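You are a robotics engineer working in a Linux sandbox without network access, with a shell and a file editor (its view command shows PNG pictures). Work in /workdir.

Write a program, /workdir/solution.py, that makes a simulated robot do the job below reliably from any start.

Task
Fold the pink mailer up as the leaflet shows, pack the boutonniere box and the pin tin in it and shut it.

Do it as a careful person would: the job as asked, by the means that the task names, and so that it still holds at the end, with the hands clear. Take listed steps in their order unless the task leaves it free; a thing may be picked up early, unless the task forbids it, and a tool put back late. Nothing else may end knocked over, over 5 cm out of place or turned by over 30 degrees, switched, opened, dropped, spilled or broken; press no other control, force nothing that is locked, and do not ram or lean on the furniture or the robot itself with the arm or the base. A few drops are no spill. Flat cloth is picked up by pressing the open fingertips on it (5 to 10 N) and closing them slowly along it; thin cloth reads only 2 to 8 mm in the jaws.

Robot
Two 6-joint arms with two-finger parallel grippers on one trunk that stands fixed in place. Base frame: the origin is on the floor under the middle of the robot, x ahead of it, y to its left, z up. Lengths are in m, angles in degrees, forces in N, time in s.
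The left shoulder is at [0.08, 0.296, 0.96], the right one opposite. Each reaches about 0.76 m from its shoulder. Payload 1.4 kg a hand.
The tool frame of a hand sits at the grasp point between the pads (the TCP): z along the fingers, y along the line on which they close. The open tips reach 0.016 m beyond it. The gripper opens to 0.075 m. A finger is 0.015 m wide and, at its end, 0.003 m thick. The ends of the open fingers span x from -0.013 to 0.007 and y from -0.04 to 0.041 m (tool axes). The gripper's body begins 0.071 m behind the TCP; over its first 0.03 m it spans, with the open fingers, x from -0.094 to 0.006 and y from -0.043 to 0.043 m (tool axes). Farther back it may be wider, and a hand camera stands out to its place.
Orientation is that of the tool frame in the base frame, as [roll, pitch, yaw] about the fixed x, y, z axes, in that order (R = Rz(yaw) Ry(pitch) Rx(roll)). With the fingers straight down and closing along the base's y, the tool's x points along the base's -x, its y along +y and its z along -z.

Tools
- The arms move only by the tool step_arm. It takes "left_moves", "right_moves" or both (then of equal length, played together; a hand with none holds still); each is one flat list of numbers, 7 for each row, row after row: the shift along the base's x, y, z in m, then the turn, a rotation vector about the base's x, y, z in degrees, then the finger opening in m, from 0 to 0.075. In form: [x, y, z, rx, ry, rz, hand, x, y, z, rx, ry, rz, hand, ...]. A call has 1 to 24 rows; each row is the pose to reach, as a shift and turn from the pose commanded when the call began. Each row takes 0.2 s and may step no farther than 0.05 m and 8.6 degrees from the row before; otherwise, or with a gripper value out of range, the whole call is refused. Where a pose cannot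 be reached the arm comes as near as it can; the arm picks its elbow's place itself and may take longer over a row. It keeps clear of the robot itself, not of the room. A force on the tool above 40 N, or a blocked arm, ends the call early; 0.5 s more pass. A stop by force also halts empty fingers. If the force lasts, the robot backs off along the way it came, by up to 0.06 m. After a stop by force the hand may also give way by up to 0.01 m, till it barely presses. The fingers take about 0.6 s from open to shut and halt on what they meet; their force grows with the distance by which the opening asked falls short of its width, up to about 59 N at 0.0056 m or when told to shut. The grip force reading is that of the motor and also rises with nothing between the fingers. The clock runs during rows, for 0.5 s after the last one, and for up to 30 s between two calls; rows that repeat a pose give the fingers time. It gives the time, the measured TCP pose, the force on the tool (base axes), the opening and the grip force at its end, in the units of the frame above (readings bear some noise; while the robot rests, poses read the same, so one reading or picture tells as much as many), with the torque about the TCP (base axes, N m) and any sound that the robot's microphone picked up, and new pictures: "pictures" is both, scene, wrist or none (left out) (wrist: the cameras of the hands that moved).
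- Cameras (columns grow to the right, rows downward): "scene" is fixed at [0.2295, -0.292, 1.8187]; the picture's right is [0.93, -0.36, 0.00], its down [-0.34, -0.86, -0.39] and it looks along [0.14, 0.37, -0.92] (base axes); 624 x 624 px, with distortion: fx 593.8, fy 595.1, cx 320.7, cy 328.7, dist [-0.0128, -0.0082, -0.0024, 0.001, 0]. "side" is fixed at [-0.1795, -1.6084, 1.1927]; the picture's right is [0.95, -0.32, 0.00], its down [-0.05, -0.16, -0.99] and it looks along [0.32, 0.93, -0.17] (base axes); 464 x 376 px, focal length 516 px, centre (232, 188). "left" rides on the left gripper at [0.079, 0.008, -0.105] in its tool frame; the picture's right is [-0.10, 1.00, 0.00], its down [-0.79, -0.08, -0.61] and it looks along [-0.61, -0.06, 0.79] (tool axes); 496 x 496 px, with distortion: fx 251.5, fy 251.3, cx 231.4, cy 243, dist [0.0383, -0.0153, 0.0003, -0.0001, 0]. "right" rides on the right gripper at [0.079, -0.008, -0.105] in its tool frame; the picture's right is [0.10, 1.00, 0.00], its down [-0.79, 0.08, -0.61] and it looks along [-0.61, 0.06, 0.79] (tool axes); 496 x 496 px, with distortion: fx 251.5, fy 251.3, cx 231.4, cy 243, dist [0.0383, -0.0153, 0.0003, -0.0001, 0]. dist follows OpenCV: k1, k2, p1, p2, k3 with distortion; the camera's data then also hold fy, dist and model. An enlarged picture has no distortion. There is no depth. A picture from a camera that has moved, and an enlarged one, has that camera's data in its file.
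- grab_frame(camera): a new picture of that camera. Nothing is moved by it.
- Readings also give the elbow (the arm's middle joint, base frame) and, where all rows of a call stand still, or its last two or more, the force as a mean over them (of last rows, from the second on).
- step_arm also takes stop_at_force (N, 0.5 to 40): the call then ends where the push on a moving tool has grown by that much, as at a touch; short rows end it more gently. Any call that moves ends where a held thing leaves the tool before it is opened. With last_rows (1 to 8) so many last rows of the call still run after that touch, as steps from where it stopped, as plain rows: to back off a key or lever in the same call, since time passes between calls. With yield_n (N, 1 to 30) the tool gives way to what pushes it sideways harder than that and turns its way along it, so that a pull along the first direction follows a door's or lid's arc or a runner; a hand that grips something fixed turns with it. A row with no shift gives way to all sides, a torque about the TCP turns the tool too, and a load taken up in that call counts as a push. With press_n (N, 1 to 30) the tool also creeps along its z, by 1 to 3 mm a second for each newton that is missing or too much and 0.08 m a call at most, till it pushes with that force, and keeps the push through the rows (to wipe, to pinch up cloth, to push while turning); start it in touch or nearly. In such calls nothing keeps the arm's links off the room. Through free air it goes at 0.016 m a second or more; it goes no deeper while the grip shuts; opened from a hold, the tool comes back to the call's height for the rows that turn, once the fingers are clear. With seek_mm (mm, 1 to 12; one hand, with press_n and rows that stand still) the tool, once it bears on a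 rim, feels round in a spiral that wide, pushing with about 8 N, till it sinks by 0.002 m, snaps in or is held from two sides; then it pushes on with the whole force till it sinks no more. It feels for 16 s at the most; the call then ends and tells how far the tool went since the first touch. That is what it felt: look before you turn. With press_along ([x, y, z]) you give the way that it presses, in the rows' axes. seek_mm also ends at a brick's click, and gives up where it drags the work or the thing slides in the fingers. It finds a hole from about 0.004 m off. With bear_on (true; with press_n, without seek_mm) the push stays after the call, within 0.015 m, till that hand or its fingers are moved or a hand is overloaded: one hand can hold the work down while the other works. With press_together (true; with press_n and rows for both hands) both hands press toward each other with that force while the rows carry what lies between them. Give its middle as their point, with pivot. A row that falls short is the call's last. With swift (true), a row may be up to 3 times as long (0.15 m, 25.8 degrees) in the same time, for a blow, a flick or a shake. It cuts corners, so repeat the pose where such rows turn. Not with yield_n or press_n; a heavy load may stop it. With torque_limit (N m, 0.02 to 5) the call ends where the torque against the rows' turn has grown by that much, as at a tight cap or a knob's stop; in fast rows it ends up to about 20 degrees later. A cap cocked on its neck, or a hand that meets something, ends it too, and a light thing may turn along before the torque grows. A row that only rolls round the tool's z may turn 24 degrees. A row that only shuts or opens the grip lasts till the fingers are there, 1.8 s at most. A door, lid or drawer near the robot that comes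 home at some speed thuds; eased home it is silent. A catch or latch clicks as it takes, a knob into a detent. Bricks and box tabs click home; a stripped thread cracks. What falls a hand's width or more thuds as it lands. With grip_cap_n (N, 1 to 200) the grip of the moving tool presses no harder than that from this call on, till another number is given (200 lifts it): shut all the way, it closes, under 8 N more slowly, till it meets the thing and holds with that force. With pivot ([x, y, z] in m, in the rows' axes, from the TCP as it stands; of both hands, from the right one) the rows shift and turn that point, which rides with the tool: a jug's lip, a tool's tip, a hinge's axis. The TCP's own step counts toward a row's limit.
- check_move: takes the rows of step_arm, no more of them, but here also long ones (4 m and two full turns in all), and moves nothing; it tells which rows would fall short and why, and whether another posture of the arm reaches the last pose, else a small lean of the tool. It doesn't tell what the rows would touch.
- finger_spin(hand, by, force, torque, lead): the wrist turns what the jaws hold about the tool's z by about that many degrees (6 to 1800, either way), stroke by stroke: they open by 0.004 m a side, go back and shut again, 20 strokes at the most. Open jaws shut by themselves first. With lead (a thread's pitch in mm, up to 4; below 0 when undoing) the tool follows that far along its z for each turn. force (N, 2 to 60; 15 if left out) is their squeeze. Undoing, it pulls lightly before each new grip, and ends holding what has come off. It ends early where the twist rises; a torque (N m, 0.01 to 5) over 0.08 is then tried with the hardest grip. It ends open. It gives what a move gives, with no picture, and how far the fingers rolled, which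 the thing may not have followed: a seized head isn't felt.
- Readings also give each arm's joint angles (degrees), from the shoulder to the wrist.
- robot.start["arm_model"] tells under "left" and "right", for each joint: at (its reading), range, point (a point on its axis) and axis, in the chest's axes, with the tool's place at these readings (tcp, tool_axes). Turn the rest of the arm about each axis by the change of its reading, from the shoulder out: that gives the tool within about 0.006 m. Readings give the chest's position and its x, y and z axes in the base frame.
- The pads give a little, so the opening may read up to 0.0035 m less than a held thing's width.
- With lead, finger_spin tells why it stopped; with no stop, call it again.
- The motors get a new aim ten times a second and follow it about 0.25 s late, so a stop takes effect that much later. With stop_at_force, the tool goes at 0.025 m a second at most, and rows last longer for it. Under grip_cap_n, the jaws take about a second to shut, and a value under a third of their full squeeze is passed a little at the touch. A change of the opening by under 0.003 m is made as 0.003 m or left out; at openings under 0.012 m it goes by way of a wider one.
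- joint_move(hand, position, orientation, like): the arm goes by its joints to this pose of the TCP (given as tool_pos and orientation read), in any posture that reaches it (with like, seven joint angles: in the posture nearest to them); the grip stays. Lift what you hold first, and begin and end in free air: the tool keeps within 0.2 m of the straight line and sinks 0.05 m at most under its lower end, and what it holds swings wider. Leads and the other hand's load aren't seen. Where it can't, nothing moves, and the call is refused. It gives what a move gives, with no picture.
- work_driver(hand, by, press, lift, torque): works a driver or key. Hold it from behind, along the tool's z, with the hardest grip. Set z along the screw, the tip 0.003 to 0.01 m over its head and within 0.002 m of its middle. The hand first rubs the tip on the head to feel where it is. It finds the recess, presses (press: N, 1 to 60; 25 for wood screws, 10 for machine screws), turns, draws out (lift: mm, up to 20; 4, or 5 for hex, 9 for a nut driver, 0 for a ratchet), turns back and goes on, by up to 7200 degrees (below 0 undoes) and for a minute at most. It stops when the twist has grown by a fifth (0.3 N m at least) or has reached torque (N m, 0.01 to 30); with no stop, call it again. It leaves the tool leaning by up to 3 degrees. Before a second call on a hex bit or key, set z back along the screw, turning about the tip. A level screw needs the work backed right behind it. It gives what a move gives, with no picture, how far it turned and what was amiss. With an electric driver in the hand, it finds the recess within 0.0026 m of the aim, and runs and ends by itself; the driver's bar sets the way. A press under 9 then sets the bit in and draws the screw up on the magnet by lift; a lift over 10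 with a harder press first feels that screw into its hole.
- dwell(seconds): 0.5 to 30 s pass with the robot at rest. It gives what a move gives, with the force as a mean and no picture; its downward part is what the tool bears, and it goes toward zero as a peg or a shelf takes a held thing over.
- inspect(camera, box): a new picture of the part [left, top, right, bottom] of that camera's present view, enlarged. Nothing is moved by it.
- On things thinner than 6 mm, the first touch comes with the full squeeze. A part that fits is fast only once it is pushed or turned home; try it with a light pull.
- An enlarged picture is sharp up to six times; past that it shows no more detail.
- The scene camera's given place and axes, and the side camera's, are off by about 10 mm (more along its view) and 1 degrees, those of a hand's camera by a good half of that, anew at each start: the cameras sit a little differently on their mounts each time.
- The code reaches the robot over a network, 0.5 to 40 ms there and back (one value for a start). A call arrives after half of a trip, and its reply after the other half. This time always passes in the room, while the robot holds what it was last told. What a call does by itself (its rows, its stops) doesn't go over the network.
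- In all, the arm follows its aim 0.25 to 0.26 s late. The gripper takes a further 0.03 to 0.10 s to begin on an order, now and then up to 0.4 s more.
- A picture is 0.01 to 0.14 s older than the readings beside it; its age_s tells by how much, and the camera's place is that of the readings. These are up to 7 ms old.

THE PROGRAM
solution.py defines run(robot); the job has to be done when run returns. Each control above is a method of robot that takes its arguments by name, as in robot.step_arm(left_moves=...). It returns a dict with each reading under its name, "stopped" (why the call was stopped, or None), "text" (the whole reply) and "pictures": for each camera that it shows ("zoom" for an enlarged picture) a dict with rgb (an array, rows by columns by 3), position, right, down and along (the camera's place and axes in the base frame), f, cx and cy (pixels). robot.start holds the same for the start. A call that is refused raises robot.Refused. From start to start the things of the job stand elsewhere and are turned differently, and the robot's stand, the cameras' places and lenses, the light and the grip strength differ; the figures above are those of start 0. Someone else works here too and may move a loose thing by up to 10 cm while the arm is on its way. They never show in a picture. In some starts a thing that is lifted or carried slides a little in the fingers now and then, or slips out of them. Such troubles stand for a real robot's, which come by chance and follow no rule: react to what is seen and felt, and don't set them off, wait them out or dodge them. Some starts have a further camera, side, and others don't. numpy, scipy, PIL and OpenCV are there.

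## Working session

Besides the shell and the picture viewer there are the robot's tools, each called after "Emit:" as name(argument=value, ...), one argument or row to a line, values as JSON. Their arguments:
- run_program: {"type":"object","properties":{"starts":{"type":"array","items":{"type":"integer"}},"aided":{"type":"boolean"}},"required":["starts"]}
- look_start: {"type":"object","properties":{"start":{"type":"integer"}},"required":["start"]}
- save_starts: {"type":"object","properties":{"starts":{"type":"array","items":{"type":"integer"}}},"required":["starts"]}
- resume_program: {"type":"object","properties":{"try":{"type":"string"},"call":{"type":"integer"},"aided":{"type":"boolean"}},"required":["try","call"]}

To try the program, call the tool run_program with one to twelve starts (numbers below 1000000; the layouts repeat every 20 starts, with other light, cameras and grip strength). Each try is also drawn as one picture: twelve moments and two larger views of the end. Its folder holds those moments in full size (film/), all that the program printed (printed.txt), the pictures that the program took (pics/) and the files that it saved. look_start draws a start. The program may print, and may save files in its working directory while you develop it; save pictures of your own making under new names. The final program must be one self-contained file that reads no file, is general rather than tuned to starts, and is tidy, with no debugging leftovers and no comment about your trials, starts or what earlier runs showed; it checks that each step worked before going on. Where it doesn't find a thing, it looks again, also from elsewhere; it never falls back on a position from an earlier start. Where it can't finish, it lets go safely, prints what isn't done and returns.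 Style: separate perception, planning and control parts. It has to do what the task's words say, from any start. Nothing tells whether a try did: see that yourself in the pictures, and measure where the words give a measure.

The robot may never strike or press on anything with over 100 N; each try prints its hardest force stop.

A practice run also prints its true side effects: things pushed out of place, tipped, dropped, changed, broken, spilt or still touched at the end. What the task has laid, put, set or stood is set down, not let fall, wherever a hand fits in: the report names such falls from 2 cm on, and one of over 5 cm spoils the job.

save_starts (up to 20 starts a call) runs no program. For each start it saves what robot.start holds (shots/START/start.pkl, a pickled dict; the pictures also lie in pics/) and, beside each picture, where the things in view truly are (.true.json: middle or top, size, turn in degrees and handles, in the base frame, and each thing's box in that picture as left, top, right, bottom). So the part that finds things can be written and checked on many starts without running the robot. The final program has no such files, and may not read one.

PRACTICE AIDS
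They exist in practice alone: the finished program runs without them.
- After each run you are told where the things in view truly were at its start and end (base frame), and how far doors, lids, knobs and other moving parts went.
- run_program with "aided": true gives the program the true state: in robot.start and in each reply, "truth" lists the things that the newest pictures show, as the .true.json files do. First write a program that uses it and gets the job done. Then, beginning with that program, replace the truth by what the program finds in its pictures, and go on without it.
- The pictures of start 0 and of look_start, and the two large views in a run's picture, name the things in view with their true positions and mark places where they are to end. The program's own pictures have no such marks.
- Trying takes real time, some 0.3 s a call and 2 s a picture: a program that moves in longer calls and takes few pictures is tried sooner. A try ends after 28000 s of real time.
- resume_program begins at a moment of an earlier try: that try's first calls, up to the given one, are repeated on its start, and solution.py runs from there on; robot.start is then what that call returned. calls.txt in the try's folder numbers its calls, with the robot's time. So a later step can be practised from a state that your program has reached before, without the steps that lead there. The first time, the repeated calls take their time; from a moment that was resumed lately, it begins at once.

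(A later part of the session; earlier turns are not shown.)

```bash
            ("tuck in and shut the lid", self.shut),
        ]

    # ---- Looking round

    def stand_aside(self):
        ways = {}
        for hand, s in SIDE.items():
            p, R, _ = self.arms.sent[hand]
            ways[hand] = [(vec(*p[:2], max(p[2], 965)), R, OPEN), (vec(170, 600 * s, 990), rz(60 * s) @ DOWN, OPEN)]
        self.arms.play(ways)

    def come_in(self):
        self.arms.play({hand: [(vec(360, 200 * s, 970), DOWN, OPEN)] for hand, s in SIDE.items()})

    def calibrate(self):
        """Show both hands' cameras the blank from several postures. Returns how well it fitted."""
        views = {hand: [] for hand in SIDE}
        for x, y, z, jaws, lean in [(360, 140, 130, jaws_across, (0, 0)), (420, 120, 70, jaws_across, (25, 10)),
                                    (400, 160, 90, jaws_across, (5, 45)), (420, 120, 150, jaws_along, (45, 0)),
                                    (360, 140, 70, jaws_along, (25, 25)), (380, 160, 70, jaws_along, (5, 0))]:
            self.arms.play({hand: [(*Aim(vec(x, y * s, z), jaws(hand, *lean)).tool(WORLD), OPEN)] * 2
                            for hand, s in SIDE.items()}, picture=True)
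            for hand in SIDE:
                views[hand].append(View(hand, self.arms.reply["pictures"][hand], self.arms.reply))
        for hand in SIDE:
            self.belief.see_fingertips(views[hand])
        shares = [[self.belief.see(view) for view in pair] for pair in zip(*views.values())]
        return np.median(shares, 0).min()

    def survey(self):
        blank = self.belief.clone()
        for _ in range(3):
            self.belief.adopt(blank)
            self.stand_aside()
            scene = self.eyes.whole("scene")
            self.belief.expect_pose(vec(400, 0, 0), 50, 20)
            self.belief.expect_pose(self.belief.search(scene, range(-180, 180, 5))[0], 12, 3)
            share = self.belief.see(scene)
            self.look(shift=0)
            self.come_in()
            if share > 0.4 and self.calibrate() > 0.5:
                break
            self.withdraw(*SIDE)
        else:
            raise Unfinished("the flat mailer is not to be seen")
        self.withdraw(*SIDE)
        self.belief.place(scene)
        covers = [to_world(self.belief.pose, corner_points(name)) for name in NAMES]
        for thing in (BOX, TIN):
            self.places[thing] = find_thing(scene, thing, (450, 60), (320, 480))
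            if self.places[thing] is None:
                self.locate(thing)
            covers.append(thing_points(thing, self.places[thing]))
        self.planner = Planner(self.belief.chains, Room(scene, covers))
        self.look(*SIDE)

    def locate(self, thing):
        """Find the box or the tin on the table: as the arms stand, with them aside, then by hand."""
        hand, table = thing.packer, ((450, 60), (320, 480))
        place = find_thing(self.eyes.whole("scene"), thing, *table)
        if place is None:
            self.stand_aside()
            place = find_thing(self.eyes.whole("scene"), thing, *table)
            self.come_in()
            for x, y in ((400, 300), (500, 300), (400, 150)):
                if place is None:
                    self.arms.move(hand, [Aim(vec(x, y * SIDE[hand], 230), jaws_across(hand), OPEN)] * 2, WORLD)
                    place = find_thing(self.eyes.whole(hand), thing, (x + 40, y * SIDE[hand]), (200, 200))
            self.withdraw(*SIDE)
        if place is None:
            raise Unfinished(f"the {thing.name} is not to be seen")
        self.places[thing] = place

    # ---- Carrying the box and the tin

    def holds(self, thing):
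        return abs(self.arms.width(thing.packer) - thing.width) < 5

    def pick(self, thing, backs, obstacles=None):
        """Take a thing from the table and lift it a little. Returns the grasp and its lean back."""
        hand, arms = thing.packer, self.arms
        for _ in range(5):
            place = self.places[thing]
            choices = [choice for choice in self.planner.grasps(thing, place, backs, obstacles)[:5] if choice[0] > -25]
            reached = (c for c in choices if arms.can_reach(
                hand, [grasp(thing, place, *c[1:]).plus(0, 0, up) for up in (70, 0)], WORLD))
            choice = next(reached, choices[0] if choices else None)
            if choice is None:
                raise Unfinished(f"the {thing.name} is out of reach")
            _, yaw, back = choice
            above = grasp(thing, place, yaw, back).plus(0, 0, 55)
            arms.over(hand, above, 175, WORLD)
            arms.move(hand, [above] * 2, WORLD)
            view = self.eyes.whole(hand)
            self.belief.see(view)
            seen = find_thing(view, thing, place[:2], (50, 50))
            if seen is not None:
                self.places[thing], turn = seen, wrap(seen[2] - place[2], 180)
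                if norm(seen[:2] - place[:2]) > 25 or abs(turn) > 15:
                    continue
                aim = grasp(thing, seen, yaw + turn, back)
                arms.move(hand, [aim.plus(0, 0, 35), aim.plus(0, 0, 6)], WORLD, step=12)
                arms.settle(hand, aim, WORLD)
                arms.jaws(hand, thing.width - 16, 15)
                aim = aim._replace(jaws=thing.width - 16)
                if self.holds(thing):
                    arms.move(hand, [aim.plus(0, 0, 18)], WORLD, step=10)
                if self.holds(thing):
                    return aim, back
                arms.jaws(hand, OPEN)
            self.withdraw(hand)
            self.locate(thing)
        raise Unfinished(f"the {thing.name} could not be picked up")

    def set_down(self, thing, aim, frame=None):
        """Lower a carried thing and let go. Returns whether it was still in the fingers."""
        hand, arms = thing.packer, self.arms
        aim = aim._replace(jaws=thing.width - 16)
        if self.holds(thing):
            arms.resync(hand)
            arms.move(hand, [aim.plus(0, 0, 12)], frame, step=12)
            arms.settle(hand, aim.plus(0, 0, 1), frame)
        held = self.holds(thing)
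        arms.jaws(hand, thing.width + 8)
        arms.move(hand, [aim.opened(thing.width + 8).plus(0, 0, 85)], frame, step=12)
        self.withdraw(hand)
        return held

    def park(self, thing, area, ends):
        """Move a thing out of the way of the folding, to where it can be packed from."""
        hand, spot = thing.packer, next(self.planner.parking(thing, area), None)
        if spot is None:
            return
        backs = [back for back in (-25, 0, 20, 35) if self.planner.grasps(thing, spot, [back])[0][0] > 0]
        aim, back = self.pick(thing, backs or [35])
        end = grasp(thing, spot, self.planner.grasps(thing, spot, [back])[0][1], back)._replace(jaws=aim.jaws)
        self.arms.move(hand, [aim.plus(0, 0, 22), end.plus(0, 0, 22)], WORLD, step=20, turn=6)
        self.places[thing] = spot
        if not self.set_down(thing, end, WORLD):
            self.locate(thing)

    def pack(self, thing):
        hand, arms = thing.packer, self.arms
        for _ in range(3):
            self.recentre()
            aim, _ = self.pick(thing, [35], self.planner.standing_card())
            berth = Aim(vec(*thing.berth, CARD + 0.5 + thing.hold), jaws_across(hand, 35), jaws=aim.jaws)
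            beside = berth._replace(tip=vec(-8, 225 * SIDE[hand], thing.hold + 25))
            arms.play({hand: [arms.row_for(hand, aim.plus(0, 0, 25), WORLD), arms.row_for(hand, beside)]}, 20, 6)
            self.look()
            if self.holds(thing):
                arms.move(hand, [beside.level(berth.tip[2] + 80), berth.plus(-6, 0, 80)], step=20)
                held = self.set_down(thing, berth)
            else:
                held = False
                arms.jaws(hand, OPEN)
                self.withdraw(hand)
            scene = self.look()[0]
            middle = to_world(self.belief.pose, [0, 0, 0])[:2]
            if held or find_thing(scene, thing, middle, (40, 60), CARD) is not None:
                return
            self.locate(thing)
        raise Unfinished(f"the {thing.name} is not in the mailer")

    # ---- Placing the flat blank

    def prise(self, flap, good=17):
        """Bend a flat flap up far enough for a finger to get under it."""
        _, back, hand = self.planner.prise(flap, self.belief.pose, self.belief.angles)
        (path, span), arms, top = prise_path(flap, hand, back), self.arms, 34

        def act():
            self.approach(hand, path(-2.5).plus(0, 0, 35), 60 if arms.here(hand).tip[2] < 100 else 150)
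            z = arms.touch(hand, path(-2.5)).tip[2]

            def at(roll, width, jaws, force=20):
                return path(roll).level(z)._replace(width=width, jaws=jaws, force=(0, 0, -force))

            arms.move(hand, [at(-2.5, OPEN, OPEN, 10), at(-2.5, OPEN, OPEN)])
            arms.move(hand, [at(-2.5, span, span - 8)] * 5, grip_cap_n=10)
            width, roll = arms.width(hand), -2.5
            if width > span - 6:
                arms.move(hand, [at(a, width - a / 25, span - 14) for a in np.linspace(roll, top, 7)[1:]])
                arms.wait(4)
                roll = top
            rolls = np.linspace(roll, min(roll, top - 20), 4)
            arms.move(hand, [at(roll, 70, OPEN)] * 2 + [at(a, OPEN, OPEN, f) for a, f in zip(rolls[1:], (12, 6, 0))],
                      grip_cap_n=200)
            arms.move(hand, [at(rolls[-1], OPEN, OPEN, 0).plus(0, 0, 4)], step=4)
            arms.move(hand, [path(rolls[-1]).plus(0, 0, 30), path(-2.5).plus(0, 0, 55), path(-2.5).plus(0, 0, 55)], step=15)
            arms.resync(hand)

        if self.angle(flap) < good:
            self.achieve("a flap does not come off the table", hand, act,
                         lambda: self.look(hand, **{flap: (min(self.angle(flap) + 9, 22), 0, 34)}),
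                         lambda: self.angle(flap) >= good, lambda: self.angle(flap) >= 12, tries=4)
            self.withdraw(hand)

    def drag(self, slide):
        """Grip the raised flap by its faces and slide the blank along the table."""
        hand, arms, flap = side_of(slide.flap), self.arms, slide.flap
        path = scoop_path(flap, self.angle(flap), slide.hold_back)
        entry = path(0).plus(0, 28 * SIDE[hand], 0)
        self.approach(hand, entry.plus(0, 0, 25))
        arms.settle(hand, entry.plus(0, 0, 1))
        arms.move(hand, [path(u) for u in np.linspace(0, 1, 6)], step=5)
        for _ in range(2 if 1 < arms.jaws(hand, 0, 25) < 7 else 0):
            held, start = arms.here(hand), self.belief.pose
            arms.resync(hand)
            arms.play({hand: [arms.row_for(hand, held, pose) for pose in glide(start, slide.goal, 6)]}, 10, 2.5)
            self.belief.expect_pose(slide.goal, 8, 4)
            self.look(**{flap: (40, 20, 52)})
            if self.lies_at(slide.goal, 6, 2):
                break
        arms.jaws(hand, 8)
        path = scoop_path(flap, 20, slide.hold_back)
        arms.move(hand, [path(u) for u in (0.75, 0.5, 0.25, 0)] + [path(0).plus(0, 35 * SIDE[hand], 3)], step=6)
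        self.withdraw(hand)
        self.look(*SIDE, shift=6, **{flap: (24, 0, 40)})

    def lies_at(self, goal, shift, turn):
        off = self.belief.pose - goal
        return norm(off[:2]) < shift and abs(off[2]) < turn

    def position(self):
        for _ in range(4):
            slide = self.planner.slides(self.belief.pose)[0]
            placed = self.lies_at(slide.goal, 25, 5)
            if placed:
                slide = slide._replace(goal=self.belief.pose)
            area = self.planner.work_area(self.belief.pose, slide)
            for thing in (BOX, TIN):
                if not self.planner.may_stay(thing, self.places[thing], area):
                    self.park(thing, area, None)
            if placed:
                break
            self.prise(slide.flap)
            self.drag(slide)
            if self.lies_at(slide.goal, 25, 5):
                break
        else:
            raise Unfinished("the blank does not lie where it can be folded")
        self.first = max(SIDE, key=lambda hand: self.angle(hand[0] + "W") + 5 * SIDE[hand])

    # ---- Back and front wall

    def lift_lid(self):
        """A finger under a wing swings the lid up, which gives the back wall its first crease."""
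        hand, arms, s = self.first, self.arms, SIDE[self.first]
        wing, way, path = hand[0] + "W", under_wing(hand), lid_path(hand, 102, 86, 55)

        def act():
            self.prise(wing, 15)
            with self.holding(OTHER[hand], Aim(vec(-18, -18 * s, CARD), jaws_along(OTHER[hand], 14, 17)), (0, 0, -20)):
                self.approach(hand, way[0].plus(0, 0, 20))
                arms.settle(hand, way[0])
                arms.move(hand, way[1:], step=6)
                lead = arms.follow(hand, path, range(18, 109, 9), most=15)
                arms.wait(5)
                arms.ease_back(hand, path, (95, 80, 65, 50, 38, 28), lead)
                arms.move(hand, [path(28).plus(0, 85 * s, 0)], step=15)
                self.withdraw(hand)
            for hinge in ("L", "K", "lBE", "rBE", OTHER[hand][0] + "W"):
                self.belief.loosen(**{hinge: 2})

        for _ in range(3):
            if self.angle("B") < 35:
                act()
                self.look(*SIDE, B=(52, 0, 76), **{wing: (25, 0, 50)})
        if self.angle("B") < 30:
            raise Unfinished("the lid does not stay up")

    def advance(self):
        """Push the mailer away from the robot, with two fingertips in the back wall's crease."""
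        hand, arms = OTHER[self.first], self.arms
        for _ in range(2):
            angles, start = self.belief.angles, self.belief.pose
            goal = self.planner.farthest(start, self.planner.home, angles)
            if goal[0] - start[0] < 10:
                break
            axes = jaws_across(hand, np.clip(angles["B"] - 24, 15, 42))
            aim = Aim(on_panel(angles, "B", [70, 0, CARD]) - standoff(axes, outside(angles, "B")), axes, OPEN)
            self.approach(hand, aim.plus(-14, 0, 20))
            arms.settle(hand, aim.plus(-10, 0, 0))
            arms.play({hand: [arms.row_for(hand, aim, pose) for pose in glide(self.belief.pose, goal, 4)]}, 8, 3)
            self.belief.expect_pose(goal, 8, 4)
            arms.move(hand, [aim.plus(-20, 0, 0)], step=10)
            self.withdraw(hand)
            self.look(*SIDE, B=(angles["B"], angles["B"] - 14, angles["B"] + 6))

    def loosen_walls(self):
        self.advance()
        for flap in ("lI", "rI", "F"):
            self.prise(flap)

    def back_wall(self):
        """Card springs back, so each wall is folded far past square and held there a while."""
        hand, arms, s = self.first, self.arms, SIDE[self.first]
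        path = lid_path(hand, 85, 55, 55)

        def act():
            start = self.angle("B") - 16
            self.approach(hand, path(start).plus(0, 135 * s, 0))
            arms.move(hand, [path(start)], step=15)
            lead = arms.follow(hand, path, np.linspace(start + 14, 148, 10), most=28)
            arms.wait(8)
            arms.ease_back(hand, path, range(140, 55, -10), lead)
            arms.move(hand, [path(60).plus(0, 135 * s, 0)], step=20)
            self.withdraw(hand)

        if self.angle("B") < 78:
            with self.holding(OTHER[hand], Aim(vec(0, -143 * s, CARD), jaws_across(OTHER[hand], 15, 25)), (0, 0, -24)):
                self.bend("the back wall does not stay up", hand, act, "B", (85, 40, 100), 78, 70,
                          lBE=(-10, -30, 6), rBE=(-10, -30, 6))

    def front_wall(self):
        hand, arms, s = self.first, self.arms, SIDE[self.first]

        def act():
            start = self.angle("F")
            path = front_path(hand, start)
            self.approach(hand, path(start).plus(-18, 0, 25))
            arms.settle(hand, path(start).plus(-18, 0, 1))
            arms.move(hand, [path(start).plus(-2, 0, 0)], step=5)
            lead = arms.follow(hand, path, [*np.arange(start, 60, 6), *np.linspace(max(65, start), 150, 10)])
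            arms.wait(20)
            arms.ease_back(hand, path, range(140, 60, -10), lead)
            arms.move(hand, [path(65).plus(-20, 0, 40)], step=10)
            self.withdraw(hand)

        if self.angle("F") < 74:
            with self.holding(OTHER[hand], Aim(vec(23, -38 * s, CARD), jaws_along(OTHER[hand], 30, 10)), (0, 0, -26), 60):
                self.bend("the front wall does not stay up", hand, act, "F", (81, 0, 100), 74, 66,
                          lFE=(-18, -36, 6), rFE=(-18, -36, 6))

    @contextmanager
    def front_gripped(self, hand):
        """Hold the front wall by its faces, from above."""
        arms = self.arms
        aim = Aim(on_panel(self.belief.angles, "F", [-97, 30 * SIDE[hand], CARD / 2]), jaws_along(hand, 35), 30)
        self.approach(hand, aim.plus(0, 0, 50))
        arms.settle(hand, aim)
        if not 1 < arms.jaws(hand, 0, 45) < 7:
            raise Blocked("the front wall was missed")
        arms.resync(hand)
        yield aim._replace(jaws=0)
        arms.jaws(hand, 30)
        arms.move(hand, [arms.here(hand).plus(0, 0, 60)], step=15)
        self.withdraw(hand)

    def recentre(self):
        """Slide the mailer back by its front wall if it has wandered."""
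        goal = self.planner.farthest(self.belief.pose, self.planner.home, self.belief.angles)
        for _ in range(2):
            if self.lies_at(goal, 18, 6):
                break
            hand, front = LEFT if self.belief.pose[1] > goal[1] + 40 else RIGHT, self.angle("F")
            with self.front_gripped(hand) as aim:
                way = glide(self.belief.pose, goal, 4)
                self.arms.play({hand: [self.arms.row_for(hand, aim.plus(0, 0, 2), pose) for pose in way]}, 10, 3)
                self.belief.expect_pose(goal, 8, 4)
            self.look(*SIDE, **{} if "F" in self.eyes.fixed else {"F": (front + 3, front - 10, 100)})

    # ---- Ears and side walls

    def base_held(self, hand):
        return self.holding(hand, Aim(vec(-7, 42 * SIDE[hand], CARD), jaws_across(hand, 29, 10)), (0, 0, -22), 100)

    def ear(self, hand, wall):
        arms, s, ear = self.arms, SIDE[hand], hand[0] + wall + "E"

        def act():
            path, start = ear_path(hand, wall, self.belief.angles), self.angle(ear)
            entry = path(start).plus(14 if wall == "B" else -14, 0, 0)
            self.approach(hand, entry.plus(-10, 45 * s, 0) if wall == "B" else entry.plus(0, 0, 30))
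            arms.move(hand, [entry], step=10)
            lead = arms.follow(hand, path, [start, *np.linspace(start + 10, 157, 13)])
            arms.wait(10)
            arms.ease_back(hand, path, range(147, 70, -10), lead)
            arms.move(hand, [path(72).back(20).plus(0, 0, 60)], step=12)
            self.withdraw(hand)

        now = self.angle(wall)
        self.bend("an ear does not stay in", hand, act, ear, (92, -30, 120), 72, 55, **{wall: (now - 3, now - 18, 96)})

    def first_ears(self):
        self.recentre()
        if min(self.angle(self.first[0] + ear) for ear in ("FE", "BE")) < 72:
            with self.base_held(OTHER[self.first]):
                for wall in "FB":
                    self.ear(self.first, wall)

    def square_walls(self, hand):
        """Bring back and front wall upright, for a side wall closes only over square ears."""
        arms, s = self.arms, SIDE[hand]

        def pull_back():
            axes = jaws_along(hand, 38, 12)

            def at(wall, lid):
                return Aim(on_panel({"B": wall, "L": lid}, "K", [276, 50 * s, 0]), axes, 50, -near_finger(axes))

            wall, lid = self.angle("B"), self.angle("L")
            arms.move(hand, [at(90, 0)._replace(tip=vec(0, 200 * s, 280))])
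            arms.over(hand, at(wall, lid).plus(16, 0, 0), 280)
            arms.move(hand, [at(min(wall + 3, 88), lid), at(88, lid + 2), at(91, lid + 10)], step=5)
            arms.wait(3)
            arms.move(hand, [at(86, lid)], step=3)
            arms.move(hand, [at(86, lid).plus(0, 0, 45)], step=10)
            arms.move(hand, [at(90, 0)._replace(tip=vec(-30, 200 * s, 260))])
            self.withdraw(hand)

        def push_front():
            def at(a):
                axes = jaws_along(hand, 28, 28)
                return Aim(on_panel({"F": a}, "F", [-108, 60 * s, 0]) + standoff(axes, outside({"F": a}, "F")), axes)

            entry = at(self.angle("F")).plus(-12, 0, 0)
            self.approach(hand, entry)
            arms.move(hand, [at(90).plus(10, -4 * s, 4)], step=4)
            arms.wait(3)
            arms.move(hand, [entry], step=3)
            self.withdraw(hand)

        self.bend("the back wall leans out", hand, pull_back, "B", (90, 66, 102), 86, 80)
        self.bend("the front wall leans out", hand, push_front, "F", (91, 66, 104), 86, 80)

    def side_wall(self, hand):
        """Three passes: stand the outer wall up, crease its top, roll the inner wall into its slots."""
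        arms, s = self.arms, SIDE[hand]
        outer, top, inner = (hand[0] + k for k in "OTI")

        def folds():
            return [self.angle(k) for k in (outer, top, inner)]

        def stand_up():
            path = wall_path(hand, 49, raise_stages(self.angle(inner)))
            self.approach(hand, path(0).plus(0, 18 * s, 22))
            arms.settle(hand, path(0).plus(0, 18 * s, 2))
            arms.move(hand, [path(0).plus(0, 0, 1)], step=5)
            lead = arms.follow(hand, path, np.arange(0.5, 4.1, 0.5))
            arms.wait(3)
            arms.ease_back(hand, path, (3.5, 3, 2.5, 2, 1.6), lead)
            arms.move(hand, [path(1.6).plus(0, 25 * s, 0)] * 2)

        def crease():
            path = wall_path(hand, 20, crease_stages(*folds()))
            self.near(hand, path(0).plus(0, 20 * s, 0))
            arms.settle(hand, path(0))
            lead = arms.follow(hand, path, np.arange(1, 7.1, 0.5), most=24)
            arms.wait(5)
            arms.move(hand, [path(7).plus(*lead * k) for k in (0.8, 0.6)], step=5)
            arms.ease_back(hand, path, np.arange(7.5, 12.1, 0.5), lead * 0.6)
            arms.move(hand, [path(12).plus(0, 20 * s, 20)] * 2)

        def roll():
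            path = wall_path(hand, 49, roll_stages(*folds()))
            self.near(hand, path(0).plus(0, 15 * s, 15))
            arms.settle(hand, path(0))
            arms.follow(hand, path, np.arange(1, 8.1, 0.5), most=12)
            astride = Aim(vec(-12, 84.8 * s, path(8).tip[2]), path(8).axes, 18)
            self.latch(hand, astride)
            arms.jaws(hand, 26)
            arms.settle(hand, astride.opened(26))
            arms.move(hand, [astride.opened(26).plus(0, 0, 70)], step=15)
            self.withdraw(hand)

        def check_roll():
            self.belief.expect(top, 80, 3)
            self.look(hand, **{outer: (90, 20, 94), inner: (99, -10, 110)})
            if not latched():
                both = self.angle(top) + self.angle(inner)
                self.belief.expect(top, min(50, both / 2), 8)
                self.belief.expect(inner, both - min(50, both / 2), 8)
                self.look(hand)

        def latched():
            return self.angle(outer) > 83 and self.angle(top) + self.angle(inner) > 166

        def check_crease():
            self.belief.expect(top, 47, 5)
            self.look(hand, **{outer: (42, 10, 70), inner: (23, -30, 60)})

        self.belief.loosen(**{top: 2})
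        self.bend("a side wall does not stand up", hand, stand_up, outer, (46, 0, 70), 30, 22,
                  **{inner: (self.angle(inner) + 7, 0, 50)})
        self.achieve("the top of a side wall is not creased", hand, crease, check_crease,
                     lambda: self.angle(top) + self.angle(inner) > 52)
        self.achieve("a side wall's tabs do not hold", hand, roll, check_roll, latched)
        square = {outer: 90, "F": 90, "B": 89.5, hand[0] + "FE": 90, hand[0] + "BE": 90}
        for hinge, angle in (square | {top: 80, inner: 99}).items():
            self.belief.expect(hinge, angle, 0.7)
            self.eyes.fixed.add(hinge)

    def near(self, hand, aim):
        """Go to an aim beside the mailer: straight if the hand is there already, else from above."""
        if norm(self.arms.tip(hand) - aim.tip) > 110:
            self.approach(hand, aim)
        self.arms.move(hand, [aim], step=15)
        self.arms.resync(hand)

    def latch(self, hand, astride):
        """Pinch the two walls together, then draw the inner one down till its tabs click."""
        arms = self.arms
        arms.heard = ""
        for _ in range(4):
            arms.move(hand, [astride], step=6)
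            arms.jaws(hand, 2, 35)
            arms.jaws(hand, 15)
            if "click" not in arms.heard:
                arms.jaws(hand, 2, 8)
            pinch = arms.here(hand)
            arms.resync(hand)
            for force in (6, 12, 18, 24, 30):
                done = "click" in arms.heard
                arms.move(hand, [pinch.pushing((0, 0, -force))], step=4)
                if done:
                    break
            arms.move(hand, [pinch], step=5)
            arms.jaws(hand, 18)
            if "click" in arms.heard:
                break

    def top_held(self, hand):
        """Pressing on a side wall's top also seats its tabs."""
        s = SIDE[hand]
        return self.holding(hand, Aim(vec(-5, 85 * s, 68), jaws_across(hand, 5, 28)), (0, -6 * s, -29), 35)

    def first_side(self):
        hand = OTHER[self.first]
        self.recentre()
        if hand[0] + "O" not in self.eyes.fixed:
            with self.base_held(self.first):
                for wall in "FB":
                    self.ear(hand, wall)
                if self.angle(hand[0] + "O") < 20:
                    self.square_walls(hand)
                self.side_wall(hand)

    def second_side(self):
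        hand, arms, wing = self.first, self.arms, self.first[0] + "W"

        def flatten_wing():
            path = unwing_path(hand, self.belief.angles)
            self.approach(hand, path(0).plus(-15, 0, 0).back(30))
            arms.move(hand, [path(0).plus(-15, 0, 0)])
            lead = arms.follow(hand, path, np.linspace(0, 1, 6), most=22)
            arms.wait(5)
            arms.ease_back(hand, path, (0.8, 0.6, 0.4, 0.2), lead)
            arms.move(hand, [path(0.2).back(60)], step=10)
            self.withdraw(hand)

        self.recentre()
        if hand[0] + "O" not in self.eyes.fixed:
            with self.base_held(OTHER[hand]):
                self.achieve("a wing stands in the side wall's way", hand, flatten_wing,
                             lambda: self.look(hand, L=(0, -14, 10), **{wing: (-4, -24, 34)}),
                             lambda: self.angle(wing) < 4, lambda: self.angle(wing) < 10)
                self.side_wall(hand)
        with self.top_held(LEFT):
            arms.wait(1)

    # ---- The lid

    def wings(self):
        arms = self.arms
        self.recentre()
        for hand, s in SIDE.items():
            wing = hand[0] + "W"

            def act():
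                path, start = wing_path(hand, self.belief.angles), self.angle(wing)
                self.approach(hand, path(start).plus(16, 45 * s, 20), 170)
                arms.move(hand, [path(start).plus(16, 0, 0)], step=12)
                arms.settle(hand, path(start).plus(4, 0, 0))
                lead = arms.follow(hand, path, np.linspace(start + 8, 157, 15), most=16)
                arms.wait(10)
                arms.ease_back(hand, path, range(147, 70, -10), lead)
                arms.move(hand, [path(72).plus(0, 50 * s, 20)], step=12)
                self.withdraw(hand)

            if self.angle(wing) < 87:
                with self.front_gripped(OTHER[hand]) as aim, \
                        self.pressing(OTHER[hand], aim, (0, 4.5 * s, -14)):
                    self.bend("a wing does not stay in", hand, act, wing, (92, -14, 116), 87, 80, L=(0, -12, 12))

    def shut(self):
        hand, arms = LEFT, self.arms

        def crease_tuck():
            grip = tuck_grip(hand, self.angle("L"), self.angle("K")).opened(50)
            arms.move(hand, [grip.back(70).plus(0, 60, 0), grip.back(70)])
            arms.resync(hand)
            arms.move(hand, [grip.back(70)] * 2)
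            self.glance(hand)
            lid, tuck = self.angle("L"), self.angle("K")
            arms.settle(hand, tuck_grip(hand, lid, tuck).opened(50))
            if 1 < arms.jaws(hand, 0, 30) < 7:
                arms.move(hand, [tuck_grip(hand, lid - 12 * u, tuck + (92 - tuck) * u) for u in np.linspace(0, 1, 14)[1:]])
                arms.wait(10)
                arms.move(hand, [tuck_grip(hand, lid - 12 * u, 55 + 37 * u) for u in np.linspace(1, 0, 7)[1:]])
                tuck = 55
            arms.jaws(hand, 40)
            arms.move(hand, [tuck_grip(hand, lid, tuck).opened(40).back(70)] * 2, step=15)
            arms.resync(hand)

        def swing():
            path = shut_path(hand, self.angle("L"), self.angle("K"))
            arms.move(hand, [path(0).plus(0, 0, 55)])
            arms.resync(hand)
            arms.move(hand, [path(0).plus(0, 0, 20)], step=15)
            arms.settle(hand, path(0).plus(0, 0, 4))
            lead = arms.follow(hand, path, np.arange(0, 10.1, 0.5), most=14, gain=0.6)
            path = lid_home_path(hand, path(10).width)
            arms.follow(hand, path, (72, 74, 76, 78, 82, 86, 89, 90), most=8, gain=0.5, lead=lead / 2)
            arms.wait(2)
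            arms.move(hand, [path(90).pushing((0, 0, 0)).plus(0, 0, up) for up in (4, 20, 100)], step=10)
            self.withdraw(hand)

        def press():
            def at(a):
                return Aim(on_panel({"B": 90.5, "L": a}, "L", [215, 0, -2]), jaws_across(hand, 15, 15))

            start = self.angle("L")
            self.approach(hand, at(start).plus(0, 0, 30))
            for a, force in zip(np.linspace(min(start + 5, 90), 90, 5), (2, 4, 6, 9, 12)):
                arms.move(hand, [at(a).pushing((0, 0, -force))], step=4)
            arms.wait(8)
            arms.move(hand, [at(90).plus(0, 0, 5)], step=5)
            self.withdraw(hand)

        def check_swing():
            self.belief.expect("K", 90, 8)
            self.look(hand, L=(88, 0, 94))
            if self.angle("L") < 70:
                self.look(hand, K=(70, 30, 120))

        self.recentre()
        with self.top_held(OTHER[hand]):
            self.bend("the tuck is not creased", hand, crease_tuck, "K", (53, -6, 76), 44, 36, L=(0, -14, 14))
            self.achieve("the tuck is not inside the front wall", hand, swing, check_swing, lambda: self.angle("L") > 70)
            self.achieve("the lid is not quite shut", hand, press, check_swing, lambda: self.angle("L") > 87.5,
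                         lambda: self.angle("L") > 84)
        arms.wait(5)
        self.look(*SIDE, L=(90, 40, 94))
        if self.angle("L") < 84:
            raise Blocked("the lid has sprung up")

    # ---- All of it

    def do(self, step):
        """Run a step; when an arm is blocked, back off, look, and take the step up again."""
        for _ in range(3):
            try:
                return step()
            except Blocked as why:
                reason = why
                self.back_off(*SIDE)
                if self.planner:
                    self.look(*SIDE, shift=8)
        raise Unfinished(reason)


def run(robot):
    job = Job(robot)
    steps = job.steps()
    for index, (_, step) in enumerate(steps):
        try:
            job.do(step)
        except (Unfinished, robot.Refused) as why:
            job.back_off(*SIDE)
            print(f"Stopped: {why}. Not done:", "; ".join(name for name, _ in steps[index:]))
            return
    print("The mailer is folded, packed and shut.")
E
cat > build.py <<'E'
import re,sys
out=''
for n in ('a_models','b_percept','c_plan','d_control','e_job'):
    s=open(f'/workdir/src/{n}.py').read(); s=re.sub(r'^from [a-e]_\w+ import \*\n\n','\n\n',s); out+=s
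open(sys.argv[1],'w').write(out); print(len(out.split('\n')),'lines')
E
python3 build.py /tmp/full.py; python3 -m pyflakes /tmp/full.py 2>&1 | head; python3 -c "import sys; sys.path.insert(0,'/tmp'); import full"; ls runs/058_start*/
```

```text
2274 lines
python3.13: No module named pyflakes
runs/058_start0/:
cal.pkl
calls.txt
film
film.png
pics
printed.txt
solution.py

runs/058_start11/:
cal.pkl
calls.txt
film
film.png
pics
printed.txt
solution.py

runs/058_start17/:
cal.pkl
calls.txt
film
film.png
pics
printed.txt
solution.py

runs/058_start8/:
cal.pkl
calls.txt
film
film.png
pics
printed.txt
solution.py
```

```bash
cd /workdir; wc -l src/*.py; cat build.py
```

```text
   273 src/a_models.py
   615 src/b_percept.py
   389 src/c_plan.py
   202 src/d_control.py
   794 src/e_job.py
  2273 total
import re,sys
out=''
for n in ('a_models','b_percept','c_plan','d_control','e_job'):
    s=open(f'/workdir/src/{n}.py').read(); s=re.sub(r'^from [a-e]_\w+ import \*\n\n','\n\n',s); out+=s
open(sys.argv[1],'w').write(out); print(len(out.split('\n')),'lines')
```

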